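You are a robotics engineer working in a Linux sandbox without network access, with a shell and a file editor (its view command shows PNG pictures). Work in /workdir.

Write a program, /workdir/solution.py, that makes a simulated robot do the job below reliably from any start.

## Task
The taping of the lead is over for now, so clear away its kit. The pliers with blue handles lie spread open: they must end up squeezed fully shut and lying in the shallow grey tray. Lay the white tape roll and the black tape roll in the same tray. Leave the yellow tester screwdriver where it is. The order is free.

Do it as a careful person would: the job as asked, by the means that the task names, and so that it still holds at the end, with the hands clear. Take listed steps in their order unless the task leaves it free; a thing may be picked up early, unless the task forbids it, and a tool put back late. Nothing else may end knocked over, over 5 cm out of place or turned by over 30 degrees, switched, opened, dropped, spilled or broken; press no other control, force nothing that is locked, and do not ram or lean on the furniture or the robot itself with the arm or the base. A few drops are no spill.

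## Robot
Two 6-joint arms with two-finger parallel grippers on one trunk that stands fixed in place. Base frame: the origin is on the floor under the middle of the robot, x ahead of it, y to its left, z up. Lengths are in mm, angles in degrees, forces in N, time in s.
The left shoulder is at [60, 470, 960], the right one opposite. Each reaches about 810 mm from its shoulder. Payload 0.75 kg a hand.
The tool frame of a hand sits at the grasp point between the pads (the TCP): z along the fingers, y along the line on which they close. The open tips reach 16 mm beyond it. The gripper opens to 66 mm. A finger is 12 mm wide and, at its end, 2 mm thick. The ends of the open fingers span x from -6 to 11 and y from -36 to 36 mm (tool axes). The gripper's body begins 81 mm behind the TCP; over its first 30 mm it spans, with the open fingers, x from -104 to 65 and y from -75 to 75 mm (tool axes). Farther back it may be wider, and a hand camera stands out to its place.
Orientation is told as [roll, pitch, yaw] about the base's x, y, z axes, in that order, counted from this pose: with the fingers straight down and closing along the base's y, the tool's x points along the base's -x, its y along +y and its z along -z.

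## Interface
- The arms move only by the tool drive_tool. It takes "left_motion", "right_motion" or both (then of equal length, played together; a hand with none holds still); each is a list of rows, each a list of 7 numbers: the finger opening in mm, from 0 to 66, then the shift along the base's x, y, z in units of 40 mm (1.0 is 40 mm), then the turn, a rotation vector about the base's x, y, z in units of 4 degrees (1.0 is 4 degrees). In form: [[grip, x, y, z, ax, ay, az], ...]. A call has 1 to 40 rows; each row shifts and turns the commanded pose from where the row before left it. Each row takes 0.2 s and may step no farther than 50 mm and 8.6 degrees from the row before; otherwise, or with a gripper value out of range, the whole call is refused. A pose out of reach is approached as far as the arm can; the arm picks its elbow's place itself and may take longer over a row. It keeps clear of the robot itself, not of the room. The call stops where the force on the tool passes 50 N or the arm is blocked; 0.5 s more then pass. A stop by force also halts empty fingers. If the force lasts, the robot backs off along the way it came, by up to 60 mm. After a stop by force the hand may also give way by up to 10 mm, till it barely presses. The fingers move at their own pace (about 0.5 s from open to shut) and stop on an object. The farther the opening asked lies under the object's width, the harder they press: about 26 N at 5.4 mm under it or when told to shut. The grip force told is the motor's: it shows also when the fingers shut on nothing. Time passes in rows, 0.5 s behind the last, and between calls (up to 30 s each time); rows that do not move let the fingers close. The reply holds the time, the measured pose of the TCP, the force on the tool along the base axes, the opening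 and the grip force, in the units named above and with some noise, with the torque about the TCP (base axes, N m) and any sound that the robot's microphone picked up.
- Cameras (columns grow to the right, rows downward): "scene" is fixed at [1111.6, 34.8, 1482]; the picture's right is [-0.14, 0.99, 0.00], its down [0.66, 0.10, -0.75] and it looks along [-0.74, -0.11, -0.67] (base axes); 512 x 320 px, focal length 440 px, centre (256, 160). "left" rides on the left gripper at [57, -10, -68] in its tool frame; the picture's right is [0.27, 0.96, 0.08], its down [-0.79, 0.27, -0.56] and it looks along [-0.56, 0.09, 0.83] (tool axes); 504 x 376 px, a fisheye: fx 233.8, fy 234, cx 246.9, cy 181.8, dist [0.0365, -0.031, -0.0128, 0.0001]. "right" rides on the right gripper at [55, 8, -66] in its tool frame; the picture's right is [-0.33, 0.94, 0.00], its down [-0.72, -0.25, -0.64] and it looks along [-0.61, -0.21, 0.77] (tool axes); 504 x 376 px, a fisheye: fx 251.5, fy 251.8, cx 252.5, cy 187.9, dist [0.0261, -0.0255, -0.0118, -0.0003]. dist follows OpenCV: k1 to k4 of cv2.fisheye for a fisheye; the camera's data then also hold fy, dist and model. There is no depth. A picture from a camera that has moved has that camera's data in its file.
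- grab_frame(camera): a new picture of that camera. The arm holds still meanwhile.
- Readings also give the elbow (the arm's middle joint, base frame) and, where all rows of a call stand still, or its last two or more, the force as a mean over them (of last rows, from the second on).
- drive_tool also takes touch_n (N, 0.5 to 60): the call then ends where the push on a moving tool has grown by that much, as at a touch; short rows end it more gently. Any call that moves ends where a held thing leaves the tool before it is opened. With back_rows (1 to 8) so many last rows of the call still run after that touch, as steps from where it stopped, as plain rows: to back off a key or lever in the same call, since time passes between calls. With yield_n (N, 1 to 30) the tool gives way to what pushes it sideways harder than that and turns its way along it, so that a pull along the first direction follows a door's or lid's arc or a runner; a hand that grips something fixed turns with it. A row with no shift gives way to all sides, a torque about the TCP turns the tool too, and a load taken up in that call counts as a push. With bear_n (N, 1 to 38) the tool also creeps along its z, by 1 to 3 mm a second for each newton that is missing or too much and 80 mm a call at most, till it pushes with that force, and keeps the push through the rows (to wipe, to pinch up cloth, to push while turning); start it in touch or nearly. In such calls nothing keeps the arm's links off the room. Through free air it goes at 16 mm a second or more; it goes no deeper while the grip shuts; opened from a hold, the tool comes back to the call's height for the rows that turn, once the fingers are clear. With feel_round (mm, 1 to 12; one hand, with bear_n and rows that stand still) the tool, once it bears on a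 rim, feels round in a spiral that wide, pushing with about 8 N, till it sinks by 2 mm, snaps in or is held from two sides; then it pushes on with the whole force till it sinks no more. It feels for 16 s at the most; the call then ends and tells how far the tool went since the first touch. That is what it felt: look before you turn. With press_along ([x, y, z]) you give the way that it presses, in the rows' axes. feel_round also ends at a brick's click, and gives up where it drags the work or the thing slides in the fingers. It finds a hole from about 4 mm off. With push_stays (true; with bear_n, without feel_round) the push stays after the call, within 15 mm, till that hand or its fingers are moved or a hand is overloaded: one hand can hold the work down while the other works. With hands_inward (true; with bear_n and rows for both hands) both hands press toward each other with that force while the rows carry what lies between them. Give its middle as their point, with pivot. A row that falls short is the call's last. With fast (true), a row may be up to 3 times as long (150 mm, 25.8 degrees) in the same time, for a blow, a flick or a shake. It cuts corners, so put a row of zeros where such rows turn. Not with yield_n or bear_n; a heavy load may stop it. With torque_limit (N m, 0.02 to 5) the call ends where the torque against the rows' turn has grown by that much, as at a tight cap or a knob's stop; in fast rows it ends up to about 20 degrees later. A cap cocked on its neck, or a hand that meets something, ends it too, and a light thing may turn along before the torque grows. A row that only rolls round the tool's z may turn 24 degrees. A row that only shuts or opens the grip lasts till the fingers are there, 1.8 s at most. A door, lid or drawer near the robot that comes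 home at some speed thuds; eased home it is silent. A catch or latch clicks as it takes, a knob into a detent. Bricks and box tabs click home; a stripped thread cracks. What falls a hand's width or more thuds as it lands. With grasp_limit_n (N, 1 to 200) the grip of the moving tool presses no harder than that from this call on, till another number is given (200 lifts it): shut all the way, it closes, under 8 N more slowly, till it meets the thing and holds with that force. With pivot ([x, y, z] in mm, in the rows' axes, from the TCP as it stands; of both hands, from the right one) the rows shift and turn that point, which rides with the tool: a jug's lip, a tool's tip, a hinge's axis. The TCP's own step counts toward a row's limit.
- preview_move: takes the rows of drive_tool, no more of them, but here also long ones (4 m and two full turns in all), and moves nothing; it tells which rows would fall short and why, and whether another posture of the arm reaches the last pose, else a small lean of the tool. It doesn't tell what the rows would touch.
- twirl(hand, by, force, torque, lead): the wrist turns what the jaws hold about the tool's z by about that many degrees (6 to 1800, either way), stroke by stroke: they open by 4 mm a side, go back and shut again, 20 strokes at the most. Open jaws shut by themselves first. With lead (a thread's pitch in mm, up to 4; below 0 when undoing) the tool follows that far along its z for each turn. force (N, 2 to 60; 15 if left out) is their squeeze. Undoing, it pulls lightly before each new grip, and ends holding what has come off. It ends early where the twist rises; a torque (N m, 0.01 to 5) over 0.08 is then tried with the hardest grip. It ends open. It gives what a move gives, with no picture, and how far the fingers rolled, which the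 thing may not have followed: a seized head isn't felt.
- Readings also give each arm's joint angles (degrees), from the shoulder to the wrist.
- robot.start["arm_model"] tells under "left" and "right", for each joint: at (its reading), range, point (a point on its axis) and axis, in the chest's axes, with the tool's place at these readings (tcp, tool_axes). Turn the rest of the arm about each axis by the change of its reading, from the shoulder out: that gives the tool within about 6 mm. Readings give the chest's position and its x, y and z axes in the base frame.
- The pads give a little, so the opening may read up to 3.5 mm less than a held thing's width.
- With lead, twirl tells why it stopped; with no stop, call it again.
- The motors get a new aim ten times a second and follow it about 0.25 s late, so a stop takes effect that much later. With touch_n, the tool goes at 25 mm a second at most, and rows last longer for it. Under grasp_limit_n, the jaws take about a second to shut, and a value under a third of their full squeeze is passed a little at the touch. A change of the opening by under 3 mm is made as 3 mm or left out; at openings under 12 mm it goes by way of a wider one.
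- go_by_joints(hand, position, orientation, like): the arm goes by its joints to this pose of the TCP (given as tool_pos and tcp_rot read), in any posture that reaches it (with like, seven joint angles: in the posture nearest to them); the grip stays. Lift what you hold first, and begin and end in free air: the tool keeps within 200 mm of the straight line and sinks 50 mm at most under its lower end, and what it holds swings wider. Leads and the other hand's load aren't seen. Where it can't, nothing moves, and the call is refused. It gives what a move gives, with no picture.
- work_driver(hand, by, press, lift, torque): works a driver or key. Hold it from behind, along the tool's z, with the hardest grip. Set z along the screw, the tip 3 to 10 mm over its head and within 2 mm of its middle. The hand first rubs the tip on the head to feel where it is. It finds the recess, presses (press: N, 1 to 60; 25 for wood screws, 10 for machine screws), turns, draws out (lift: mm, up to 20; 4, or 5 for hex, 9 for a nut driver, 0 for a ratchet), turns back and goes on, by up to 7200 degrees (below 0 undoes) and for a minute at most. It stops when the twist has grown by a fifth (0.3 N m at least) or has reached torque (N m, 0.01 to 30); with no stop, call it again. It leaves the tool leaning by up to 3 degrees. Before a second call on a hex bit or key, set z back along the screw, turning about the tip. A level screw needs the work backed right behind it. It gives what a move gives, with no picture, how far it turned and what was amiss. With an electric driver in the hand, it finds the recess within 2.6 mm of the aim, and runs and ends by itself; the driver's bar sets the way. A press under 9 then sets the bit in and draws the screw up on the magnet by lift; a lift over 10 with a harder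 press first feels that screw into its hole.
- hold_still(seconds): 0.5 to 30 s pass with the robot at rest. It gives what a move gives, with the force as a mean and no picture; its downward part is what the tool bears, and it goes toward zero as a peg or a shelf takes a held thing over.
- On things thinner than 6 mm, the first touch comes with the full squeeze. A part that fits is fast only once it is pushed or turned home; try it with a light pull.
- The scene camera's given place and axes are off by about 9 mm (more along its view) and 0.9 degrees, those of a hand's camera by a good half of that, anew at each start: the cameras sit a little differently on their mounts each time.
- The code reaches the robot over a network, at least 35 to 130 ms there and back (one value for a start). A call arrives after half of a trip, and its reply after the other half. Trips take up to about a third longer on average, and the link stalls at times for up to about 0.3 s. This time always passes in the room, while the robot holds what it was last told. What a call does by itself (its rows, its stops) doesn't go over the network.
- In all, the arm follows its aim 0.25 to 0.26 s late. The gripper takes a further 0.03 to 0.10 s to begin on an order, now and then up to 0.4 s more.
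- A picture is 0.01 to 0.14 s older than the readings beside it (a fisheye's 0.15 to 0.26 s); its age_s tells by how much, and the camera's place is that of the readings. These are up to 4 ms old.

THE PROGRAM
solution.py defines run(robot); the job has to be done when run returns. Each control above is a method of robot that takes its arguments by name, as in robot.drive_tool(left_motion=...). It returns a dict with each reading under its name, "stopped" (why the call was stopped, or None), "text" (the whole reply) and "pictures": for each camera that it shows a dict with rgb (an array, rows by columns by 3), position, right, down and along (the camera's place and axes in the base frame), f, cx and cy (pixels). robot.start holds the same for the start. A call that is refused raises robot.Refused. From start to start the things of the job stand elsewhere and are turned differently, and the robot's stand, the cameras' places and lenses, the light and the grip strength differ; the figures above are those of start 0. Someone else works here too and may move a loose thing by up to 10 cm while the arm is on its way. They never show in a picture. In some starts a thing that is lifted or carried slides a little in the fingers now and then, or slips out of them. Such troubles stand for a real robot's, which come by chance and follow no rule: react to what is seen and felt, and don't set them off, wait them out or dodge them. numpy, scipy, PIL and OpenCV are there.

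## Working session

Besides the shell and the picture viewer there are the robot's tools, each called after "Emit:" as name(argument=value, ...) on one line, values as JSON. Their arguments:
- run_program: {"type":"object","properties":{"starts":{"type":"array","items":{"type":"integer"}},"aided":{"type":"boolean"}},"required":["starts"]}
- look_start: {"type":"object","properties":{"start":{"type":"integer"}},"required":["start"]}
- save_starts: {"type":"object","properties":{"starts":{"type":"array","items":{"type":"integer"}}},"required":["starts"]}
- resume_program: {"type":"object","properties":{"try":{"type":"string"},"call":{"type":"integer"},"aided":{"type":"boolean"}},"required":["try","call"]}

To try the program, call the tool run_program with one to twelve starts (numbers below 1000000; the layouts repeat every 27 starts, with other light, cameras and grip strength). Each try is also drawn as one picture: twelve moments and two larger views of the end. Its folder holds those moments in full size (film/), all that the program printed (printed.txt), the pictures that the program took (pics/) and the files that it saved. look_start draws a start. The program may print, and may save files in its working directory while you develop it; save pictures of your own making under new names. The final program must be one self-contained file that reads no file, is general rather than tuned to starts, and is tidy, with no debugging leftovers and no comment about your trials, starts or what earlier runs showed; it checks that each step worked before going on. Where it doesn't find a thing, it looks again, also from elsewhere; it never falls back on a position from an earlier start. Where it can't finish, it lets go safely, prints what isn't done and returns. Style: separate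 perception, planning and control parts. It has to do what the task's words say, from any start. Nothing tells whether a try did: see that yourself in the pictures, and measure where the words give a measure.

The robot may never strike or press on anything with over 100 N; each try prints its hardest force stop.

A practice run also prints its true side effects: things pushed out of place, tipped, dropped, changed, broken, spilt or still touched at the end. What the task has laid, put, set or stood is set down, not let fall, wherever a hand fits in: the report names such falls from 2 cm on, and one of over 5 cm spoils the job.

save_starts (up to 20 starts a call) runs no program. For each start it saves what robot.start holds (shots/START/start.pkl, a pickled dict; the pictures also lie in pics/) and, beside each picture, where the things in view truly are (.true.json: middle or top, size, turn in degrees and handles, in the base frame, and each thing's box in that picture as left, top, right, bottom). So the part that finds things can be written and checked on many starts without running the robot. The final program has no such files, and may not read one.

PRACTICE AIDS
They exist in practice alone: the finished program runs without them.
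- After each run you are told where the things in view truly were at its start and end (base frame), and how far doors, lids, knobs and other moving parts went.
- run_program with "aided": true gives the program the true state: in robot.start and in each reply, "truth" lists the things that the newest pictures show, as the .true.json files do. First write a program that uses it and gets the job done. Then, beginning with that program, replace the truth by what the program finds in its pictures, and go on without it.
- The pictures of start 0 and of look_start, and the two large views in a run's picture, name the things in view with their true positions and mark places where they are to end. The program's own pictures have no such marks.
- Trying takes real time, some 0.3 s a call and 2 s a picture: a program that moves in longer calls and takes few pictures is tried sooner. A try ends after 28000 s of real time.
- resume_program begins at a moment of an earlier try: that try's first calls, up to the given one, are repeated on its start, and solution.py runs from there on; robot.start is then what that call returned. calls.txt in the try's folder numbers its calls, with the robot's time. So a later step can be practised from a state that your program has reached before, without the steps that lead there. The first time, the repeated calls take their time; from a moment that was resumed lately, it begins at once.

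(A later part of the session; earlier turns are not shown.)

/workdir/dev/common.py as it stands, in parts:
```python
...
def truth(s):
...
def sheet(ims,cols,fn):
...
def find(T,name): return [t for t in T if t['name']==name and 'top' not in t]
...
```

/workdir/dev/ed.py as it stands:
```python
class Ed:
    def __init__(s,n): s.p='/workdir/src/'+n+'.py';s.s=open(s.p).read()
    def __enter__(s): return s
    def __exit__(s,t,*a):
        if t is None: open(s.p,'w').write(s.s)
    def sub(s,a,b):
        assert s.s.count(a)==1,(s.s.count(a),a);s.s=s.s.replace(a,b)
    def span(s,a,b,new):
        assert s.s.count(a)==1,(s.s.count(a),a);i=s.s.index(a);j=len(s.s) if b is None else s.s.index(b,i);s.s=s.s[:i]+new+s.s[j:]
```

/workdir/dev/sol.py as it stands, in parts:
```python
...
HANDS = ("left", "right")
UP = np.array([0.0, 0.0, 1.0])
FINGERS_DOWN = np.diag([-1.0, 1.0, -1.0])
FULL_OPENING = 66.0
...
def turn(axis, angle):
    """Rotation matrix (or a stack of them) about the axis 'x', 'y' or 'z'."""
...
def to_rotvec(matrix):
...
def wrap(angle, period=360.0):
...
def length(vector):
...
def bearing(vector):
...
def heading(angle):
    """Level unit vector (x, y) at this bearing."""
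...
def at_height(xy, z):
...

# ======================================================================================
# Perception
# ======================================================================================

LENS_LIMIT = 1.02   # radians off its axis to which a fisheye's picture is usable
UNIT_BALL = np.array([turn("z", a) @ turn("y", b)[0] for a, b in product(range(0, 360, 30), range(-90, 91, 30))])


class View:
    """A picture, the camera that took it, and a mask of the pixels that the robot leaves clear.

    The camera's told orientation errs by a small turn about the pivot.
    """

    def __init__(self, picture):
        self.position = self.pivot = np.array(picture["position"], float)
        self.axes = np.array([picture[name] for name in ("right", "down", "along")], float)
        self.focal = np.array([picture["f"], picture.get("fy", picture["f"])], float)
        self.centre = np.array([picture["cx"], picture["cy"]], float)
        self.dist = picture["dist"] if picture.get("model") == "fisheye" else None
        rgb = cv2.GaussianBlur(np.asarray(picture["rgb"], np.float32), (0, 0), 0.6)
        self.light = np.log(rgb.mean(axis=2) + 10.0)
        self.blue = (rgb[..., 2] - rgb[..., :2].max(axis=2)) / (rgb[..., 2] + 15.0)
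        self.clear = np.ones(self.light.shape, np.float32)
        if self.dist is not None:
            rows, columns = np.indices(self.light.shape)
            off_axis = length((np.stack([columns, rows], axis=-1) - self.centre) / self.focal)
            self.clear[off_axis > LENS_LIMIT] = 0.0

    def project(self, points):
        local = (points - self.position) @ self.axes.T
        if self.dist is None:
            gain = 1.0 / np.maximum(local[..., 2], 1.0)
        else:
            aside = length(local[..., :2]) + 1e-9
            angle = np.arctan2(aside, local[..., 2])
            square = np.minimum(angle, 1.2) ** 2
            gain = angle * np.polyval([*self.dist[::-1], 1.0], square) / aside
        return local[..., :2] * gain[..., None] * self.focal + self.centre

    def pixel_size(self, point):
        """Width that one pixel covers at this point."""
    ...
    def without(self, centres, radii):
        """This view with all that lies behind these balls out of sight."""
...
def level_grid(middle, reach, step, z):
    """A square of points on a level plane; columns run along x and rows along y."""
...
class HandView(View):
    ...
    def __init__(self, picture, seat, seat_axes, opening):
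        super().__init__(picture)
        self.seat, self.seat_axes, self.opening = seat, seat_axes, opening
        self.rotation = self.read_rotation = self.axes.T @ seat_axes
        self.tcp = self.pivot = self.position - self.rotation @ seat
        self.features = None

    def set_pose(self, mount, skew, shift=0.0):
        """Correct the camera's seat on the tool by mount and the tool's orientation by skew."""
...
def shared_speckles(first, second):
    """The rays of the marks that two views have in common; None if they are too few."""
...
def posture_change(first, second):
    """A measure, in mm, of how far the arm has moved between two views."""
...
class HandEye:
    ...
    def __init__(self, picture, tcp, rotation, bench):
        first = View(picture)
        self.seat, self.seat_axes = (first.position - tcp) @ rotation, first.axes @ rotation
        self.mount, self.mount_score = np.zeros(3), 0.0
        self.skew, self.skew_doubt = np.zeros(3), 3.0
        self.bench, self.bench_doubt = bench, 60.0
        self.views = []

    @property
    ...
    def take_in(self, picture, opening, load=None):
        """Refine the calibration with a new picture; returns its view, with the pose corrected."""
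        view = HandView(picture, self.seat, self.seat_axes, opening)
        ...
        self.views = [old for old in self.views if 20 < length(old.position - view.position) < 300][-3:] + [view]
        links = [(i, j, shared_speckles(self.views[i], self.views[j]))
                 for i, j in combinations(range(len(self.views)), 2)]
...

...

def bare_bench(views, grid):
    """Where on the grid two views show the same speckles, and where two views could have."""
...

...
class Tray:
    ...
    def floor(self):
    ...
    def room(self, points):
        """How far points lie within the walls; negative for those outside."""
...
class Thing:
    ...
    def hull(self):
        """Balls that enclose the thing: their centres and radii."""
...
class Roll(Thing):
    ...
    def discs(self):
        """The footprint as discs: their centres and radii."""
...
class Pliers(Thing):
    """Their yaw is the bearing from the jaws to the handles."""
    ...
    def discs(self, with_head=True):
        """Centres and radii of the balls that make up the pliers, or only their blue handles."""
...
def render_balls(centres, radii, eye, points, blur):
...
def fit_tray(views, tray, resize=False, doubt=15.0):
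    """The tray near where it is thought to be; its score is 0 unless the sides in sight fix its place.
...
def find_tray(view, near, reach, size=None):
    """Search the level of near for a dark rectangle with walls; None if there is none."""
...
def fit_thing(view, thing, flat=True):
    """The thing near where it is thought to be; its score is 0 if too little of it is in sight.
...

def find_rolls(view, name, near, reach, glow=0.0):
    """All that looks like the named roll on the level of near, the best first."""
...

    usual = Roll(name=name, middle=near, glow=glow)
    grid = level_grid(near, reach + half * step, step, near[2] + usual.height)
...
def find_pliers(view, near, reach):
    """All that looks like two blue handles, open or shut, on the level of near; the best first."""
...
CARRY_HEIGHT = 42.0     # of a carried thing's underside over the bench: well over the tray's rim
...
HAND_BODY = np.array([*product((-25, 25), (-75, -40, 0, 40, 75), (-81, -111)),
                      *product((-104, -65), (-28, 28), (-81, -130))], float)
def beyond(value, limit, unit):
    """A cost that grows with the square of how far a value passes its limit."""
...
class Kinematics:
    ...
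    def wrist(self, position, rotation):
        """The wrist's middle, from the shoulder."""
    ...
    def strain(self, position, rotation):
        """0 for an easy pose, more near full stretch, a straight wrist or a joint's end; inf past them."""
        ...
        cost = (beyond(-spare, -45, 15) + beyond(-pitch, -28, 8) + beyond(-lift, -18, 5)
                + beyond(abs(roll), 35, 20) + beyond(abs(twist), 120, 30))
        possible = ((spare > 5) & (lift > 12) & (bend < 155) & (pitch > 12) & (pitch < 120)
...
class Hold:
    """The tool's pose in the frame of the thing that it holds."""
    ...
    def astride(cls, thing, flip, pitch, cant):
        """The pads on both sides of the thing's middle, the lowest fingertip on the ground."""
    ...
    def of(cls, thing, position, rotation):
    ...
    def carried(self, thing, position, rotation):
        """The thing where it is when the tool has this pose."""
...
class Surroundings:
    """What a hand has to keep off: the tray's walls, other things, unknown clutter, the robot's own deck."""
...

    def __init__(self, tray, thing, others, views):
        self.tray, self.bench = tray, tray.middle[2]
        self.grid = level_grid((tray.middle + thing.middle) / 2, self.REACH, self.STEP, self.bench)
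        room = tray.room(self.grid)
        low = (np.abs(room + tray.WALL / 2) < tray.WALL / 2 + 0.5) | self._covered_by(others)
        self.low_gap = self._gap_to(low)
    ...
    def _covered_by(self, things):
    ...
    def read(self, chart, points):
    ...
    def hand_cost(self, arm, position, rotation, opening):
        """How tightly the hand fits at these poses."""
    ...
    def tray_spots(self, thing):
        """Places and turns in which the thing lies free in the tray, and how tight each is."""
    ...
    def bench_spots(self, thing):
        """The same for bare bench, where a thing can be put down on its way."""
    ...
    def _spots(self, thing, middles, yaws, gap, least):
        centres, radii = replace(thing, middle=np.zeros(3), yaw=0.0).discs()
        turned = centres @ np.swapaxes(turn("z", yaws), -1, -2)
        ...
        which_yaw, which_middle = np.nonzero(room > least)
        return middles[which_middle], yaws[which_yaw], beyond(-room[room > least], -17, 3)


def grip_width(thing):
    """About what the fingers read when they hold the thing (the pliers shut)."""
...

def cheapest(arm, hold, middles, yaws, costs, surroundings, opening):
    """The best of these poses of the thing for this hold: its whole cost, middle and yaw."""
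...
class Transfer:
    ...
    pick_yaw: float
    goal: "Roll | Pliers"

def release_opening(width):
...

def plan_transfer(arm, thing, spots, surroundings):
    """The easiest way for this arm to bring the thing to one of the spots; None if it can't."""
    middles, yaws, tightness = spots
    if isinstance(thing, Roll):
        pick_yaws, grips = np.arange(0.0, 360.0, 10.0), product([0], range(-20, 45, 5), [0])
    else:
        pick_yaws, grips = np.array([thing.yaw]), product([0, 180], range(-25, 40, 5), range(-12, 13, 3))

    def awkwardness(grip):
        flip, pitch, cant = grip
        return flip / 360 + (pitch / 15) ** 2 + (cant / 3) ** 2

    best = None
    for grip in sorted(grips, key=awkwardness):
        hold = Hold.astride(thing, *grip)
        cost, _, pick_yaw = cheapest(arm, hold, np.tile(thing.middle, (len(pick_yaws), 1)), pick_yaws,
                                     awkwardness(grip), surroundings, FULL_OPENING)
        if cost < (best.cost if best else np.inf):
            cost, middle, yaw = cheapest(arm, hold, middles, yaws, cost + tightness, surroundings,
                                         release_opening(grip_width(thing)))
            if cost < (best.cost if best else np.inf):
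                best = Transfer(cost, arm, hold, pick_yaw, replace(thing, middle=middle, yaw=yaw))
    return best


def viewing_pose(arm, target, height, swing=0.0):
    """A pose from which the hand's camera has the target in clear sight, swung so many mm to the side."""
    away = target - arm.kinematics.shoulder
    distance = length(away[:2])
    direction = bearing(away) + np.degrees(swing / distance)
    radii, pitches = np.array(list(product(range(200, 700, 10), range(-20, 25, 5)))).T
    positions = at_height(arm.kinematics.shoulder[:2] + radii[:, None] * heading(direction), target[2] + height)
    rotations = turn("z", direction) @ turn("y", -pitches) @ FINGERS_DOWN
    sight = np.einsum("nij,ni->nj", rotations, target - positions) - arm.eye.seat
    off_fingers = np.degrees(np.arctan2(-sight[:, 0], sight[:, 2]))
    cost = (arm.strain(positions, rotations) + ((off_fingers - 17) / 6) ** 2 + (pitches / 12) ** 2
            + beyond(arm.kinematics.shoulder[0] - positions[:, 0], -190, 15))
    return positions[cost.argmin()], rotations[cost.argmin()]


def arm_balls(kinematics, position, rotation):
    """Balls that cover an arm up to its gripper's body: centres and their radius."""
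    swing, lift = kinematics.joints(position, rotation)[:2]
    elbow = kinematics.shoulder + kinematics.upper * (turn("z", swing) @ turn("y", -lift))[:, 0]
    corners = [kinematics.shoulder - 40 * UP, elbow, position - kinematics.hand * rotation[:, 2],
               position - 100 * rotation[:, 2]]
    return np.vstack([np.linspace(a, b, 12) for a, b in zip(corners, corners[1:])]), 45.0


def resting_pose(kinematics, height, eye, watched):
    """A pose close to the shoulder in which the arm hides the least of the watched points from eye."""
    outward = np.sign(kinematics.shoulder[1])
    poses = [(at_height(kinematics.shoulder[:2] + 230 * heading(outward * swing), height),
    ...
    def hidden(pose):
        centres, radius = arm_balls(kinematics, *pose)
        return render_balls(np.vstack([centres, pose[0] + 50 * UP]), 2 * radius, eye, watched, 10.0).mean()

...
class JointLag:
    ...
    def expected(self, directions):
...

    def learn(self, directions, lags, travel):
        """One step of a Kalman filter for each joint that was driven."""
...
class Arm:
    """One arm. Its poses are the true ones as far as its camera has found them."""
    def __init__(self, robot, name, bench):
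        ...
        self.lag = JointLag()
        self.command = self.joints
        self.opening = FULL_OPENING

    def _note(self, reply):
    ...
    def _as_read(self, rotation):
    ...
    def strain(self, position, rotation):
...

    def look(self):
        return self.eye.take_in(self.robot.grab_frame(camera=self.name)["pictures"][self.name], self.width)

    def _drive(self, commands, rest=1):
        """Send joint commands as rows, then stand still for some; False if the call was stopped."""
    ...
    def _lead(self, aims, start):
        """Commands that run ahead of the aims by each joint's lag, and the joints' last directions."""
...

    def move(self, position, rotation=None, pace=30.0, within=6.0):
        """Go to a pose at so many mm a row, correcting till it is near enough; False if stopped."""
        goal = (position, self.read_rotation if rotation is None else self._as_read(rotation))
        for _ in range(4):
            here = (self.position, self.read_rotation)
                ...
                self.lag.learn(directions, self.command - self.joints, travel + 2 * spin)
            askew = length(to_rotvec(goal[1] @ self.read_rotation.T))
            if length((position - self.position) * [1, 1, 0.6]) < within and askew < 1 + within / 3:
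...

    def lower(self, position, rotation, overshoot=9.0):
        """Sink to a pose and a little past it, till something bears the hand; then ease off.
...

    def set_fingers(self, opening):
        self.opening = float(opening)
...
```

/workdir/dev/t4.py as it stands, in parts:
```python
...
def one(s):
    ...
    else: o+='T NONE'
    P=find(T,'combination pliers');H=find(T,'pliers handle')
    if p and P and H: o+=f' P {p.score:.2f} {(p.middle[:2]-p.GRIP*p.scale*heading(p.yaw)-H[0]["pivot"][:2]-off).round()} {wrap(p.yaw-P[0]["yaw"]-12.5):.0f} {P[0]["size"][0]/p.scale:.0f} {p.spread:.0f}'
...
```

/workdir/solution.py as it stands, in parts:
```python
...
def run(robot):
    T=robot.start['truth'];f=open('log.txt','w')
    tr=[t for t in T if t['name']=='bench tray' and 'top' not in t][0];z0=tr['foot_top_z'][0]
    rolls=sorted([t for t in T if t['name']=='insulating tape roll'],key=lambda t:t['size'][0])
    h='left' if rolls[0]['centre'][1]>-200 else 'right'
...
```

```bash
cd /workdir/dev && python - <<'E'
from ed import Ed
with Ed('c_bench') as e:
    e.sub("        self.views = []\n","        self.views, self.links = [], []\n")
    e.span("        links = [(i, j, shared_speckles","def bare_bench",'''        self.links = [link for link in self.links if link[0] in self.views and link[1] in self.views]
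        offered = [(old, view, shared_speckles(old, view)) for old in self.views[:-1]]
        sound = [link for link in offered if link[2] is not None and self._adjust([link])[2] < 25]
        self.links += sound
        bench, skew, _ = self._adjust(self.links)
        if sound:
            self.skew, self.skew_doubt = skew, 0.7
            self.bench, self.bench_doubt = bench, 0.018 * (view.position[2] - bench)
        view.set_pose(self.mount, self.skew)
        view.bench = self.bench
        return view

    def _adjust(self, links):
        """Turn and shift the views, and lift the bench, till the shared marks fall together.

        Returns the bench's height, the newest view's skew, and how unlikely the outcome is.
        """
        views = self.views
        changes = np.array([posture_change(a, b) for a, b in zip(views, views[1:])])[:, None]

        def on_bench(view, rays, bench):
            rays = rays @ view.axes
            return view.position + rays * (bench - view.position[2]) / rays[:, 2:]

        def misfit(values):
            bench, (skews, shifts) = values[0], values[1:].reshape(2, -1, 3)
            for view, skew, shift in zip(views, skews, shifts):
                view.set_pose(self.mount, skew, shift)
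            parts = [(bench - self.bench) / self.bench_doubt, (skews[-1] - self.skew) / self.skew_doubt,
                     shifts[-1] / 0.05, np.diff(shifts, axis=0) / (0.3 + self.PLACE_DRIFT * changes),
                     np.diff(skews, axis=0) / (0.15 + self.SKEW_DRIFT * changes)]
            for first, second, rays in links:
                a, b = on_bench(first, rays[0], bench), on_bench(second, rays[1], bench)
                parts.append(np.arcsinh((a - b)[:, :2] / np.hypot(first.pixel_size(a), second.pixel_size(b))[:, None]))
            return np.concatenate([np.ravel(part) for part in parts])

        start = np.r_[self.bench, np.tile(self.skew, len(views)), np.zeros(3 * len(views))]
        values = least_squares(misfit, start, max_nfev=40).x
        rest = misfit(values)
        return values[0], values[1:].reshape(2, -1, 3)[0, -1], rest @ rest - 0.15 * len(rest)


''')
with Ed('b_view') as e:
    e.sub("        self.features = None\n","        self.features = self.bench = None\n")
with Ed('d_things') as e:
    e.s+='''

def find_thing(view, name, near, reach):
    return find_pliers(view, near, reach) if name == "pliers" else find_rolls(view, name, near, reach)


class Workplace:
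    """The tray and the things, where a hand's camera saw them last."""

    STRAY = 150.0       # how far from its last place a thing is sought

    def __init__(self):
        self.tray = None
        self.things = {}

    def others(self, name):
        return [thing for thing in self.things.values() if thing.name != name]

    def in_tray(self, thing):
        return self.tray.room(thing.middle) > 0

    def is_stowed(self, name):
        """Whether the thing lay flat within the tray's walls, and shut if it is the pliers."""
        thing = self.things.get(name)
        if thing is None or not thing.is_sure or length(thing.lean) > 0:
            return False
        centres, radii = thing.discs()
        return np.min(self.tray.room(centres) - radii) > -4 and (name != "pliers" or thing.spread < 3)

    def measure_tray(self, views, near):
        """Find the tray and its size in views from above."""
        for view in views:
            tray = find_tray(view, at_height(near, views[-1].bench), self.STRAY)
            tray = tray and fit_tray(views, tray, resize=True)
            if tray and tray.score > 0.5:
                self.tray = tray
                return True
        return False

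    def follow_tray(self, view, search=False):
        """Note where the view shows the tray; what lies in it goes along. False if it doesn't show it."""
        old = self.tray = replace(self.tray, middle=at_height(self.tray.middle, view.bench))
        tray = fit_tray([view], old, doubt=7.0)
        if tray.score < 0.55 and search:
            tray = find_tray(view, old.middle, self.STRAY, old.size) or tray
        if tray.score < 0.5:
            return False
        spin = wrap(tray.yaw - old.yaw, 180)
        for thing in list(filter(self.in_tray, self.things.values())):
            middle = tray.middle + turn("z", spin) @ (thing.middle - old.middle)
            self.things[thing.name] = replace(thing, middle=middle, yaw=thing.yaw + spin)
        self.tray = replace(tray, yaw=old.yaw + spin)
        return True

    def laid_flat(self, thing, bench):
        """The thing as it would lie on the bench or the tray's floor."""
        inside = self.in_tray(thing)
        thing = replace(thing, middle=at_height(thing.middle, bench + inside * Tray.WALL), lean=(0.0, 0.0))
        return replace(thing, glow=inside * Roll.TRAY_GLOW) if isinstance(thing, Roll) else thing

    def follow(self, name, view, near=None):
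        """The thing as the view shows it at its last place or, failing that, around near; else None."""
        thing = self.things.get(name)
        thing = thing and fit_thing(view, self.laid_flat(thing, view.bench))
        if not (thing and thing.is_sure) and near is not None:
            found = find_thing(view, name, at_height(near, view.bench), self.STRAY)
            thing = found and fit_thing(view, self.laid_flat(found[0], view.bench))
        if not (thing and thing.is_sure):
            return None
        self.things[name] = thing
        return thing

    def lose(self, thing):
        """Note that the thing is about there, but has to be seen again."""
        self.things[thing.name] = replace(thing, score=0.0)
'''
    e.sub("def find_rolls(view, name, near, reach, glow=0.0):","def find_rolls(view, name, near, reach):")
    e.sub("Roll(name=name, middle=near, glow=glow)","Roll(name=name, middle=near, glow=Roll.TRAY_GLOW / 3)")
with Ed('e_plan') as e:
    e.sub("+ beyond(abs(roll), 35, 20) + beyond(abs(twist), 120, 30))","+ beyond(abs(roll), 35, 20) + beyond(abs(twist), 120, 30) + (twist / 200) ** 2)")
    e.sub('''    def __init__(self, tray, thing, others, views):
        self.tray, self.bench = tray, tray.middle[2]
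''','''    def __init__(self, workplace, thing, views=()):
        self.tray = tray = workplace.tray
        self.bench = tray.middle[2]
''')
    e.sub("self._covered_by(others)","self._covered_by(workplace.others(thing.name))")
    e.sub("replace(thing, middle=np.zeros(3), yaw=0.0).discs()","replace(as_held(thing), middle=np.zeros(3), yaw=0.0, lean=(0.0, 0.0)).discs()")
    e.sub("beyond(-room[room > least], -17, 3)","beyond(-room[room > least], -20, 4)")
    e.span("def grip_width","def cheapest",'''def as_held(thing):
    """The thing as it is once the fingers have closed on it."""
    return replace(thing, spread=0.0) if isinstance(thing, Pliers) else thing


def grip_width(thing):
    """About what the fingers read when they hold the thing."""
    return 2 * thing.radius if isinstance(thing, Roll) else 38 * thing.scale


''')
    e.sub('''    goal: "Roll | Pliers"''','''    goal: Thing
    to_tray: bool = True''')
    e.span("def plan_transfer","def viewing_pose",'''def plan_transfer(arm, thing, spots, surroundings):
    """The easiest way for this arm to bring the thing to one of the spots; its cost is inf if there is none."""
    middles, yaws, costs = spots
    costs = costs + 0.004 * length((middles - arm.kinematics.shoulder)[:, :2])     # leave the far side free
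    if isinstance(thing, Roll):
        pick_yaws, grips = np.arange(0.0, 360.0, 10.0), product([0], range(-20, 45, 5), [0])
    else:
        pick_yaws, grips = np.array([thing.yaw]), product([0, 180], range(-25, 40, 5), range(-12, 13, 3))

    def awkwardness(grip):
        flip, pitch, cant = grip
        return flip / 90 + (pitch / 15) ** 2 + (cant / 3) ** 2

    best = Transfer(np.inf, arm, None, 0.0, thing)
    for grip in sorted(grips, key=awkwardness):
        hold = Hold.astride(thing, *grip)
        cost, _, pick_yaw = cheapest(arm, hold, np.tile(thing.middle, (len(pick_yaws), 1)), pick_yaws,
                                     awkwardness(grip), surroundings, FULL_OPENING)
        if cost >= best.cost:
            continue
        cost, middle, yaw = cheapest(arm, hold, middles, yaws, cost + costs, surroundings,
                                     release_opening(grip_width(thing)))
        if cost >= best.cost:
            continue
        way = arm.kinematics.way(hold.pose(thing.middle + CARRY_HEIGHT * UP, pick_yaw),
                                 hold.pose(middle + CARRY_HEIGHT * UP, yaw), np.linspace(0.1, 0.9, 9))
        cost += surroundings.hand_cost(arm, *way, grip_width(thing)).mean()
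        if cost < best.cost:
            best = Transfer(cost, arm, hold, pick_yaw, replace(as_held(thing), middle=middle, yaw=yaw))
    return best


def plan_relay(first, second, thing, surroundings):
    """The first arm's part in bringing the thing to the tray by way of a spot that both arms reach."""
    middles, yaws, costs = surroundings.bench_spots(thing)
    turns = (0, 90, 180, 270) if isinstance(thing, Roll) else (0, 180)
    onward = [second.strain(*Hold.astride(thing, flip, pitch, 0).pose(middles + CARRY_HEIGHT * UP, yaws)) + pitch / 15
              for flip, pitch in product(turns, (0, 15))]
    plan = plan_transfer(first, thing, (middles, yaws, costs + np.min(onward, axis=0)), surroundings)
    rest = plan_transfer(second, plan.goal, surroundings.tray_spots(thing), surroundings)
    return replace(plan, cost=plan.cost + rest.cost, to_tray=False)


def meeting_place(arms, tray):
    """A place ahead of the robot, as far from one shoulder as from the other."""
    middle = np.mean([arm.kinematics.shoulder for arm in arms], axis=0)
    return at_height(middle + [290.0, 0.0, 0.0], tray.middle[2])


def renew_goal(arm, hold, goal, surroundings):
    """The best spot in the tray for the thing as it is held, close to the old goal if that will do."""
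    middles, yaws, costs = surroundings.tray_spots(goal)
    change = 0.03 * (length((middles - goal.middle)[:, :2]) + np.abs(wrap(yaws - goal.yaw)))
    _, middle, yaw = cheapest(arm, hold, middles, yaws, costs + change, surroundings, release_opening(arm.width))
    return None if middle is None else replace(goal, middle=middle, yaw=yaw)


''')
    e.sub("def viewing_pose(arm, target, height, swing=0.0):","def viewing_pose(arm, target, height, swing):")
    e.span("def arm_balls","def resting_pose",'''def arm_balls(kinematics, position, rotation):
    """Balls that cover an arm and its hand: their centres and radii."""
    swing, lift = kinematics.joints(position, rotation)[:2]
    elbow = kinematics.shoulder + kinematics.upper * (turn("z", swing) @ turn("y", -lift))[:, 0]
    corners = [kinematics.shoulder - 40 * UP, elbow, position - kinematics.hand * rotation[:, 2],
               position - 25 * rotation[:, 2]]
    links = np.vstack([np.linspace(a, b, 10) for a, b in zip(corners, corners[1:])])
    body = position + HAND_BODY @ rotation.T
    return np.vstack([links, body]), np.r_[np.full(len(links), 45.0), np.full(len(body), 25.0)]


''')
    e.sub('''        centres, radius = arm_balls(kinematics, *pose)
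        return render_balls(np.vstack([centres, pose[0] + 50 * UP]), 2 * radius, eye, watched, 10.0).mean()''','''        centres, radii = arm_balls(kinematics, *pose)
        return render_balls(centres, radii + 30.0, eye, watched, 10.0).mean()''')
with Ed('f_control') as e:
    e.sub('''    def learn(self''','''    def forget_sag(self):
        self.doubt[:, 0, 0] += 0.5 ** 2

    def learn(self''')
    e.span("    def look(self)","    def _drive",'''    def distance_to(self, place):
        return length((place - self.kinematics.shoulder)[:2])

    def look(self, load=None):
        return self.eye.take_in(self.robot.grab_frame(camera=self.name)["pictures"][self.name], self.width, load)

''')
    e.sub('''                self.command = self.joints
                return False''','''                self.command = self.joints
                self.lag.forget_sag()
                return False''')
    e.sub('''    def move(self, position''','''    def _within_reach(self, position, rotation):
        """The position, drawn in toward the shoulder as far as the arm's reach demands."""
        inward = at_height(-heading(bearing(self.kinematics.wrist(position, rotation))), 0.0)
        goals = position + np.arange(0, 400, 2)[:, None] * inward
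        spans = length(self.kinematics.wrist(goals, rotation))
        return goals[np.argmax(spans < self.kinematics.upper + self.kinematics.fore - 4)]

    def move(self, position''')
    e.sub('''        goal = (position, self.read_rotation if rotation is None else self._as_read(rotation))
''','''        rotation = self.read_rotation if rotation is None else self._as_read(rotation)
        position = self._within_reach(position, rotation)
        goal = (position, rotation)
''')
    e.sub("to_rotvec(goal[1] @","to_rotvec(rotation @")
    e.span("    def lower(self","    def set_fingers",'''    def lower(self, position, rotation, within):
        """Sink toward a pose, steering to within so many mm, till something bears the hand; then ease off.

        Returns how far above the pose the hand came to rest, or None if it met nothing.
        """
        rotation = self._as_read(rotation)
        aim, joints = self.position, self.joints
        heights = [aim[2] + 5.0, aim[2] + 2.5, aim[2]]
        while aim[2] > position[2] - 25.0:
            miss, above = (position - self.position)[:2], self.position[2] - position[2]
            steers = length(miss) > within and above > 4.0 and heights[-2] - heights[-1] > 1.0
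            aim = aim + at_height(0.4 * steers * miss, -3.5 if above > 10.0 else -2.5)
            before, joints = joints, self.kinematics.joints(self._within_reach(aim, rotation), rotation)
            if not self._drive(self._lead([joints], before)[0], rest=0):
                return self.position[2] - position[2]
            heights.append(self.position[2])
            if heights[-3] - heights[-1] < 1.5 and heights[-1] - aim[2] > (7.5 if above > 10.0 else 3.5):
                self._drive([self.joints + self.lag.expected(np.array([0, -0.7, 0, 0, 0, 0]))], rest=0)
                return self.position[2] - position[2]
        return None

    def rise_to(self, height, pace=20.0):
        """Go straight up till the TCP is at least this high over the bench."""
        z = self.eye.bench + height
        return z < self.position[2] + 8.0 or self.move(at_height(self.position, z), pace=pace)

''')
open('/workdir/src/g_job.py','w').write('''

# ======================================================================================
# The job
# ======================================================================================

KIT = ("pliers", "white roll", "black roll")
FAR_VIEW, NEAR_VIEW = 230.0, 170.0      # heights of the TCP over the bench
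EASY_COST = 10.0                        # a harder transfer is split between the arms if that helps


class Setback(Exception):
    """A step didn't work; the hand is empty, and the job goes on from a new look."""


class Job:
    def __init__(self, robot):
        self.robot = robot
        bench = min(robot.start[f"{name}_tool_pos"][2] for name in HANDS) - FAR_VIEW
        self.arms = [Arm(robot, name, bench) for name in HANDS]
        self.out_working = set(self.arms)
        self.workplace = Workplace()
        self.scene = self.without_arms(robot.start["pictures"]["scene"])

    # ---- Looking ----------------------------------------------------------------------

    @property
    def bench(self):
        return min((arm.eye for arm in self.arms), key=lambda eye: eye.bench_doubt).bench

    @property
    def work_middle(self):
        """The tray's place or, till that is known, the point that the scene camera is aimed at."""
        if self.workplace.tray:
            return self.workplace.tray.middle
        return self.scene.position + self.scene.axes[2] * (self.bench - self.scene.position[2]) / self.scene.axes[2, 2]

    def without_arms(self, picture):
        view = View(picture)
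        for arm in self.arms:
            view = view.without(*arm_balls(arm.kinematics, arm.position, arm.rotation))
        return view

    def make_way(self, worker=None):
        """Bring the arms to rest, except the one that is to work."""
        for arm in self.arms:
            if arm in self.out_working and arm is not worker:
                arm.rise_to(NEAR_VIEW)
                height = max(self.bench + FAR_VIEW + 20.0, arm.kinematics.shoulder[2] + 60.0)
                watched = level_grid(self.work_middle, 300.0, 50.0, self.bench)
                arm.move(*resting_pose(arm.kinematics, height, self.scene.position, watched), within=20.0)
        self.out_working = {worker}

    def nearest_arm(self, place):
        return min(self.arms, key=lambda arm: arm.distance_to(place))

    def view(self, arm, place, height, swing):
        """Look at a place with a hand's camera."""
        self.make_way(arm)
        if arm.eye.bench_doubt > 30.0 and self.workplace.tray:
            arm.eye.bench, arm.eye.bench_doubt = self.bench, 10.0
        arm.rise_to(NEAR_VIEW - 50.0)
        arm.opening = FULL_OPENING
        arm.move(*viewing_pose(arm, at_height(place, arm.eye.bench), height, swing), within=15.0)
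        view = arm.look()
        if self.workplace.tray:
            self.workplace.follow_tray(view, search=self.workplace.tray.room(place) > 0)
        return view

    def places_to_look(self, name):
        """Where the named thing or the tray may be, the likeliest place first."""
        if name in self.workplace.things:
            yield self.workplace.things[name].middle
        else:
            yield from self.scene_hints(name)[:1]
        self.make_way()
        self.scene = self.without_arms(self.robot.grab_frame(camera="scene")["pictures"]["scene"])
        yield from self.scene_hints(name)[:3]
        around = self.work_middle + at_height(270.0 * heading(np.arange(0, 360, 45)), 0.0)
        yield from filter(self.can_view, [self.work_middle, *around])

    def scene_hints(self, name):
        if name == "tray":
            found = filter(None, [find_tray(self.scene, self.work_middle, 550.0)])
        else:
            found = find_thing(self.scene, name, at_height(self.work_middle, self.bench), 480.0)
        return [thing.middle for thing in found if self.can_view(thing.middle)]

    def can_view(self, place):
        arm = self.nearest_arm(place)
        return arm.distance_to(place) < 800.0 and place[0] > arm.kinematics.shoulder[0] + 100.0

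    def locate_tray(self):
        for place in self.places_to_look("tray"):
            arm = self.nearest_arm(place)
            views = [self.view(arm, place, FAR_VIEW, swing) for swing in (-40.0, 40.0)]
            if arm.eye.knows_bench and self.workplace.measure_tray(views, place):
                return
        raise Setback("the tray wasn't found")

    def locate(self, name):
        """Get two good views of the thing; returns the arm that took them."""
        for place in self.places_to_look(name):
            arm = self.nearest_arm(place)
            if self.examine(arm, name, place):
                return arm
        raise Setback("not found")

    def examine(self, arm, name, place):
        first = self.workplace.follow(name, self.view(arm, place, FAR_VIEW, -35.0), place)
        place, height = (first.middle, NEAR_VIEW) if first else (place, FAR_VIEW)
        return self.workplace.follow(name, self.view(arm, place, height, 35.0), place)

    def check_tray(self, arm):
        """Look again at the tray and at all that ought to lie in it."""
        workplace = self.workplace
        unseen = [thing.name for thing in workplace.things.values() if workplace.in_tray(thing)]
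        for swing in (0.0, 70.0, -70.0):
            view = self.view(arm, workplace.tray.middle, NEAR_VIEW, swing)
            unseen = [name for name in unseen
                      if not (workplace.follow(name, view, workplace.tray.middle) and workplace.is_stowed(name))]
            if not unseen:
                return
        for name in unseen:
            workplace.lose(workplace.things[name])

    # ---- Handling ---------------------------------------------------------------------

    def choose_transfer(self, viewer, name):
        """The easiest of: either arm straight to the tray, or this arm to where the other takes over."""
        workplace = self.workplace
        thing = workplace.things[name]
        other = next(arm for arm in self.arms if arm is not viewer)
        surroundings = Surroundings(workplace, thing, viewer.eye.views)
        spots = surroundings.tray_spots(thing)
        plans = [plan_transfer(arm, thing, spots, surroundings) for arm in (viewer, other)]
        tray = workplace.tray.middle
        if min(plan.cost for plan in plans) > EASY_COST and other.distance_to(tray) < viewer.distance_to(tray):
            for swing in (-40.0, 40.0):
                self.view(viewer, meeting_place(self.arms, workplace.tray), NEAR_VIEW, swing)
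            plans.append(plan_relay(viewer, other, thing, Surroundings(workplace, thing, viewer.eye.views)))
        best = min(plans, key=lambda plan: plan.cost + (plan.arm is other))
        if best.cost == np.inf:
            raise Setback("no arm can bring it to the tray")
        return best

    def reach_for(self, plan, name):
        """Bring the open fingers down on both sides of the thing, keeping an eye on it."""
        arm, workplace = plan.arm, self.workplace
        planned = thing = workplace.things[name]

        def grip_pose():
            return plan.hold.pose(thing.middle, plan.pick_yaw + thing.yaw - planned.yaw)

        position, rotation = grip_pose()
        arm.move(at_height(position, arm.position[2]), rotation, within=20.0)
        for height, within in ((80.0, 8.0), (30.0, 1.5), (30.0, 1.5), (30.0, 1.5)):
            if not arm.move(position + height * UP, rotation, pace=20.0, within=within):
                raise Setback("the arm was stopped on its way down")
            thing = workplace.follow(name, arm.look(), thing.middle)
            if not thing or length((thing.middle - planned.middle)[:2]) > 25 or abs(wrap(thing.yaw - planned.yaw)) > 12:
                raise Setback("no longer where it was seen")
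            position, rotation = grip_pose()
            if height < 50.0 and length((position - arm.position)[:2]) < 2.5:
                break
        rest = arm.lower(position, rotation, within=0.8)
        if rest is None or rest > 5.0:
            raise Setback("the fingers didn't come to rest beside it")

    def grip(self, arm, name):
        """Close the fingers with their whole force, which also squeezes the pliers shut."""
        thing = as_held(self.workplace.things[name])
        self.workplace.lose(thing)
        arm.set_fingers(0.0)
        seen = self.workplace.follow(name, arm.look()) if name == "pliers" else thing
        if not seen or abs(arm.width - grip_width(seen)) > 10.0 or (name == "pliers" and seen.spread > 3.0):
            self.let_go(arm)
            raise Setback(f"the grip failed")
        return seen

    def carry(self, plan, load):
        """Lift the load and bring it over its goal, leg by leg; returns the hold and the goal."""
        arm, workplace, goal = plan.arm, self.workplace, replace(plan.goal, scale=load.scale)
        load = replace(load, yaw=plan.pick_yaw) if isinstance(load, Roll) else load
        hold, origin, held_width = Hold.of(load, arm.position, arm.rotation), load, arm.width
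        pose = (arm.position + CARRY_HEIGHT * UP, arm.rotation)
        for leg in range(20):
            if not arm.move(*pose, pace=16.0, within=3.0):
                arm.set_fingers(0.0)
            load = hold.carried(load, arm.position, arm.rotation)
            workplace.lose(load)
            if arm.width < 0.5 * held_width:
                arm.rise_to(NEAR_VIEW - 50.0)
                raise Setback("slipped out of the fingers")
            view = arm.look(load)
            seen = fit_thing(view, hold.carried(load, arm.position, arm.rotation), flat=False)
            if seen.is_sure:
                load, hold = seen, Hold.of(seen, arm.position, arm.rotation)
            near = length((load.middle - goal.middle)[:2]) < 30.0
            sees_tray = workplace.follow_tray(view.without(*load.hull()), search=near)
            if plan.to_tray and goal is not origin:
                goal = renew_goal(arm, hold, goal, Surroundings(workplace, load)) or origin
            pose = hold.pose(at_height(goal.middle, view.bench + CARRY_HEIGHT), goal.yaw)
            shift, spin = length((pose[0] - arm.position)[:2]), length(to_rotvec(pose[1] @ arm.rotation.T))
            if shift < 8.0 and spin < 6.0:
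                break
            legs = np.ceil(max(shift / 130.0, spin / 70.0))
            pose = [part[0] for part in arm.kinematics.way((arm.position, arm.rotation), pose, [1 / legs])]
        arm.move(*pose, pace=16.0, within=3.0)
        return hold, goal

    def set_down(self, arm, hold, goal):
        goal = self.workplace.laid_flat(goal, arm.eye.bench)
        rest = arm.lower(*hold.pose(goal.middle, goal.yaw), within=2.5)
        self.workplace.lose(goal)
        self.let_go(arm)

    @staticmethod
    def let_go(arm):
        arm.set_fingers(release_opening(arm.width))
        arm.rise_to(60.0, pace=10.0)

    def stow(self, name):
        """One try at bringing the thing to the tray, or at least nearer to it."""
        viewer = self.locate(name)
        if self.workplace.is_stowed(name):
            return
        plan = self.choose_transfer(viewer, name)
        if plan.arm is not viewer and not self.examine(plan.arm, name, self.workplace.things[name].middle):
            raise Setback("no longer where it was seen")
        self.reach_for(plan, name)
        hold, goal = self.carry(plan, self.grip(plan.arm, name))
        self.set_down(plan.arm, hold, goal)
        if plan.to_tray:
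            self.check_tray(plan.arm)

    def left_over(self):
        return [name for name in KIT if not self.workplace.is_stowed(name)]

    def work(self):
        self.locate_tray()
        tries = dict.fromkeys(KIT, 7)
        while names := [name for name in self.left_over() if tries[name] > 0]:
            tries[names[0]] -= 1
            try:
                self.stow(names[0])
            except Setback as setback:
                print(f"{names[0]}: {setback}")


def run(robot):
    job = Job(robot)
    try:
        job.work()
    except (Setback, robot.Refused) as trouble:
        print(f"Can't go on: {trouble}")
    job.make_way()
    left_over = job.left_over()
    print("Not done: " + ", ".join(left_over) if left_over else "The shut pliers and both rolls lie in the tray.")
''')
E
cat > harness.py <<'E'


# ---- DEV HARNESS ----
import pickle, time, traceback, io
_run=run
def run(robot):
    np.set_printoptions(precision=1,suppress=True,linewidth=200)
    f=open('log.txt','w');V=[];st={'t':0,'T':robot.start.get('truth') or []}
    def L(*a): print(f"{st['t']:6.1f}",*a,file=f,flush=True)
    def S(x):
        if isinstance(x,Thing): return f"<{x.name} {x.middle} y{x.yaw:.1f} l{np.array(x.lean)} s{x.scale:.3f} {getattr(x,'spread',0):.1f} sc{x.score:.2f}>"
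        if isinstance(x,Tray): return f"<tray {x.middle} y{x.yaw:.1f} {x.size} sc{x.score:.2f} n{x.sides_seen}>"
        if isinstance(x,Transfer): return f"<plan {x.cost:.1f} {x.arm.name} {S(x.hold)} py{x.pick_yaw} {S(x.goal)} {x.to_tray}>"
        if isinstance(x,Hold): return f"<hold {x.offset} {Rotation.from_matrix(x.rotation@FINGERS_DOWN).as_euler('ZXY',degrees=True)}>"
        if isinstance(x,Arm): return x.name
        if isinstance(x,(list,tuple)): return '('+' '.join(S(y) for y in x[:3])+')'
        if isinstance(x,np.ndarray): return str(x) if x.size<4 else ''
        if isinstance(x,(float,np.floating)): return f'{x:.1f}'
        return str(x) if isinstance(x,(str,bool,int,np.bool_)) or x is None else ''
    class Proxy:
        def __getattr__(s,n): return getattr(robot,n)
        def drive_tool(s,**k):
            r=robot.drive_tool(**k);h='left' if 'left_motion' in k else 'right';st['t']=r['t']
            L('      .',h[0],len(k[h+'_motion']),r[h+'_tool_pos'],r[h+'_tcp_rot'],r[h+'_wrist_force'],r[h+'_width'],r['stopped'] or '',*[l for l in r['text'].split('\n') if 'sound' in l or 'heard' in l]);return r
        def grab_frame(s,camera):
            r=robot.grab_frame(camera=camera);st['pic']=r['pictures'][camera];st['T']=r.get('truth') or [];return r
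    def spy(owner,n,depth=[0]):
        g=owner[n] if isinstance(owner,dict) else getattr(owner,n)
        def w(*a,**k):
            quiet=depth[0]>0;leaf=n.startswith('find_');depth[0]+=leaf;t0=time.process_time()
            try: r=g(*a,**k)
            except Setback as e: L(n,'SETBACK',e);raise
            finally: depth[0]-=leaf
            if not quiet: L(n,*[S(x) for x in a if not isinstance(x,(Thing,Tray,tuple,list,Hold,Transfer))],'->',S(r),f'{time.process_time()-t0:.1f}s')
            return r
        if isinstance(owner,dict): owner[n]=w
        else: setattr(owner,n,w)
    G=_run.__globals__
    for n in 'fit_thing fit_tray find_tray find_thing plan_transfer plan_relay renew_goal'.split(): spy(G,n)
    for n in 'lower'.split(): spy(Arm,n)
    for n in 'stow locate grip carry check_tray'.split(): spy(Job,n)
    ol=Arm.look
    def look(a,load=None):
        t0=time.process_time();v=ol(a,load);e=a.eye;p=dict(st['pic']);p['rgb']=cv2.imencode('.png',np.asarray(p['rgb'],np.uint8))[1]
        V.append(dict(arm=a.name,pic=p,position=v.position,axes=v.axes,tcp=v.tcp,rotation=v.rotation,width=a.width,bench=e.bench,truth=st['T'],load=load and dict(load.__dict__)))
        L(f'LOOK#{len(V)-1}',a.name,a.position,f'bench {e.bench:.1f}~{e.bench_doubt:.1f}',e.skew,f'{time.process_time()-t0:.1f}s',*[f"{t['name'].split()[-1]}{t['centre']}y{t.get('yaw')}t{t.get('tilt')}" if 'now' not in t else f"now{t['now']}" for t in st['T'] if 'centre' in t and any(k in t['name'] for k in('pliers','roll','tray'))]);return v
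    Arm.look=look
    try: _run(Proxy())
    except Exception: traceback.print_exc();L(traceback.format_exc())
    pickle.dump(V,open('views.pkl','wb'));print('t',st['t'],'looks',len(V))
E
cat > build.sh <<'E'
#!/bin/sh
cd /workdir; cat src/*.py > dev/sol.py
[ "$1" = dev ] && cat dev/sol.py dev/harness.py > solution.py
[ "$1" = final ] && cp dev/sol.py solution.py
python -c "import ast;ast.parse(open('dev/sol.py').read())"
E
./build.sh dev
cat > t14.py <<'E'
# offline planner check on true layouts
from common import *
from sol import *
import sys,time
from multiprocessing import Pool
class R: pass
def one(s):
    for k in range(4):
        T=truth(s+27*k)
        if len(find(T,'insulating tape roll'))==2 and find(T,'pliers handle'): break
    r=R();r.start=load(s+27*k);tr=find(T,'bench tray')[0];z=tr['foot_top_z'][0]
    arms=[Arm(r,h,z) for h in HANDS];W=Workplace();W.tray=Tray(at_height(tr['centre'],z),tr['yaw']+90,np.array(tr['size'][1::-1])-4)
    P=find(T,'combination pliers')[0];H=find(T,'pliers handle')[0];sc=P['size'][0]/205;y=P['yaw']+12.5
    W.things['pliers']=Pliers(middle=at_height(H['pivot'][:2]+40*sc*heading(y),z),yaw=y,scale=sc,spread=25.)
    for n,t in zip(Roll.LOOKS,sorted(find(T,'insulating tape roll'),key=lambda r:r['size'][0])): W.things[n]=Roll(name=n,middle=at_height(t['centre'],z),scale=t['size'][0]/49)
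    im=np.full((330,440,3),255,np.uint8);c0=W.tray.middle
    px=lambda p:(int(220-(p[1]-c0[1])/2.2),int(165-(p[0]-c0[0])/2.2))
    cv2.polylines(im,[np.array([px(c) for c in W.tray.corners()])],True,(0,0,0))
    def draw(t,col):
        for c,rad in zip(*t.discs()): cv2.circle(im,px(c),int(rad/2.2),col,-1)
    o=f'{s} z{z:.0f}';t0=time.time()
    for n in KIT:
        t=W.things[n];S=Surroundings(W,t);sp=S.tray_spots(t);a,b=sorted(arms,key=lambda a:a.distance_to(t.middle))
        pl=[plan_transfer(x,t,sp,S) for x in (a,b)];d=min(p.cost for p in pl)
        if d>EASY_COST and b.distance_to(c0)<a.distance_to(c0):
            S.bare=(W.tray.room(S.grid)<-10)&(S.grid[...,0]>250)&(length(S.grid-meeting_place(arms,W.tray))<200);pl.append(plan_relay(a,b,t,S))
        p=min(pl,key=lambda p:p.cost+(p.arm is b));draw(t,(180,180,180))
        if p.cost==np.inf: o+=f' | {n[0]} INF';continue
        e=lambda p:Rotation.from_matrix(p.hold.rotation@FINGERS_DOWN).as_euler('ZXY',degrees=True).round().astype(int)
        o+=f' | {n[0]} {p.arm.name[0]} {p.cost:.1f} {e(p)}'
        if not p.to_tray: draw(p.goal,(0,200,0));p=plan_transfer(b,p.goal,sp,S);o+=f' RELAY(vs {d:.0f}) {p.cost:.1f} {e(p)}'
        c,rad=p.goal.discs();o+=f' m{np.min(np.minimum(S.read(S.low_gap,c),W.tray.room(c))-rad):.0f}'
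        if n=='pliers': o+=f' turn {wrap(p.goal.yaw-t.yaw):.0f}'
        W.things[n]=p.goal;draw(p.goal,(255,0,0) if p.arm.name=='left' else (0,0,255))
    cv2.putText(im,str(s),(4,20),0,.7,(0,0,0));im[-1]=0;im[:,-1]=0
    return o+f' {time.time()-t0:.0f}s',im
ims=[]
for o,im in Pool(2).imap(one,range(27)): print(o,flush=True);ims.append(cv2.resize(im,None,fx=.7,fy=.7,interpolation=cv2.INTER_AREA))
sheet(ims,6,'/workdir/out/plans.png')
E
export OMP_NUM_THREADS=1 OPENBLAS_NUM_THREADS=1; time python t14.py
```

```text
0 z783 | p r 4.7 [  0   0 -20] m19 turn 78 | w l 2.7 [ 0  0 -5] m23 | b l 25.4 [  0   0 -20] m6 1s
1 z685 | p r 2.0 [0 0 0] m20 turn 96 | w l 2.2 [0 0 0] m21 | b l 6.4 [0 0 0] RELAY(vs 11) 3.6 [  0   0 -15] m18 1s
2 z811 | p r 3.6 [  0   0 -15] m18 turn 18 | w l 2.0 [0 0 0] m27 | b l 7.0 [  0   0 -30] m18 1s
3 z854 | p r 2.4 [0 0 0] m22 turn 138 | w r 2.1 [0 0 0] m19 | b l 5.5 [0 0 0] RELAY(vs 34) 3.5 [  0   0 -15] m22 1s
4 z817 | p r 2.2 [0 0 0] m22 turn 86 | w l 2.8 [  0   0 -10] m20 | b l 6.3 [0 0 0] RELAY(vs 19) 3.4 [  0   0 -15] m19 1s
5 z832 | p r 3.0 [  0   0 -10] m18 turn 68 | w l 1.9 [0 0 0] m21 | b l 4.4 [  0   0 -20] m19 1s
6 z763 | p r 2.1 [0 0 0] m19 turn 14 | w r 5.0 [  0   0 -25] m23 | b r 12.9 [  0   0 -40] m15 1s
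7 z777 | p r 2.7 [ 0  0 -5] m20 turn 100 | w l 3.2 [  0   0 -10] m21 | b l 8.3 [0 0 0] RELAY(vs 50) 6.2 [  0   0 -20] m14 1s
8 z762 | p l 10.9 [  0  -3 -30] m22 turn 14 | w l 1.6 [0 0 0] m20 | b l 2.7 [ 0  0 -5] m18 1s
9 z850 | p r 6.8 [  0   0 -25] m19 turn -112 | w l 1.5 [0 0 0] m24 | b l 2.6 [ 0  0 -5] m20 1s
10 z766 | p r 2.2 [0 0 0] m20 turn 90 | w l 7.2 [  0   0 -15] m14 | b l 4.5 [ 0  0 -5] RELAY(vs 12) 2.3 [0 0 0] m24 1s
11 z745 | p r 2.6 [0 0 0] m18 turn 132 | w l 4.1 [  0   0 -15] m18 | b l 5.5 [0 0 0] RELAY(vs 48) 3.4 [0 0 0] m16 1s
12 z781 | p r 3.4 [0 0 5] m20 turn 140 | w l 2.2 [0 0 0] m21 | b l 11.3 [  0   0 -35] m18 1s
13 z780 | p r 7.5 [  0   0 -25] m20 turn 126 | w l 1.6 [0 0 0] m22 | b l 3.4 [ 0  0 -5] m16 1s
14 z771 | p r 3.6 [  0   0 -15] m19 turn 60 | w l 2.4 [ 0  0 -5] m22 | b l 8.1 [0 0 0] RELAY(vs 25) 6.0 [  0   0 -20] m14 1s
15 z760 | p l 15.6 [ 0 -9 -5] m21 turn -78 | w l 1.9 [0 0 0] m23 | b l 2.4 [0 0 0] m19 1s
16 z697 | p r 5.8 [  0   0 -20] m20 turn 84 | w l 1.7 [0 0 0] m22 | b l 3.8 [  0   0 -15] m18 1s
17 z700 | p r 3.3 [0 0 0] m21 turn 154 | w l 2.0 [0 0 0] m21 | b l 6.2 [  0   0 -25] m19 1s
18 z752 | p r 1.9 [0 0 0] m22 turn -4 | w l 2.4 [ 0  0 -5] m22 | b r 9.9 [  0   0 -40] m20 1s
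19 z691 | p r 3.1 [0 0 5] m19 turn 152 | w l 2.3 [0 0 0] m20 | b l 6.4 [0 0 0] RELAY(vs 33) 3.6 [  0   0 -15] m19 1s
20 z714 | p r 14.8 [0 6 0] m20 turn 14 | w r 1.9 [0 0 0] m23 | b l 4.2 [0 0 0] RELAY(vs 51) 2.2 [0 0 0] m18 1s
21 z849 | p r 4.0 [  0   0 -20] m19 turn -8 | w l 2.6 [ 0  0 -5] m24 | b l 10.2 [0 0 0] RELAY(vs 16) 4.4 [  0   0 -20] m23 1s
22 z749 | p r 2.6 [ 0  0 10] m22 turn -90 | w r 2.0 [0 0 0] m22 | b l 4.2 [0 0 0] RELAY(vs 37) 2.1 [0 0 0] m18 1s
23 z766 | p r 4.0 [  0   0 -15] m19 turn 84 | w l 3.5 [  0   0 -15] m20 | b l 9.0 [0 0 0] RELAY(vs 26) 7.0 [  0   0 -25] m16 1s
24 z696 | p r 2.1 [0 0 0] m19 turn 84 | w l 2.1 [0 0 0] m25 | b l 8.8 [  0   0 -30] m18 1s
25 z821 | p r 2.4 [0 0 0] m22 turn -114 | w l 2.5 [ 0  0 -5] m20 | b l 6.6 [0 0 0] RELAY(vs 16) 3.5 [  0   0 -15] m20 1s
26 z714 | p r 2.5 [ 0  0 -5] m21 turn 116 | w l 4.8 [  0   0 -20] m20 | b l 4.5 [0 0 0] RELAY(vs 43) 2.5 [0 0 0] m19 1s/workdir/dev/sol.py:963: RuntimeWarning: overflow encountered in multiply
  return np.minimum(self.STEP * cv2.distanceTransform((~mask).astype(np.uint8), cv2.DIST_L2, 5), self.REACH)
/workdir/dev/sol.py:963: RuntimeWarning: overflow encountered in multiply
  return np.minimum(self.STEP * cv2.distanceTransform((~mask).astype(np.uint8), cv2.DIST_L2, 5), self.REACH)

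real	0m25.437s
user	0m48.085s
sys	0m1.078s
```

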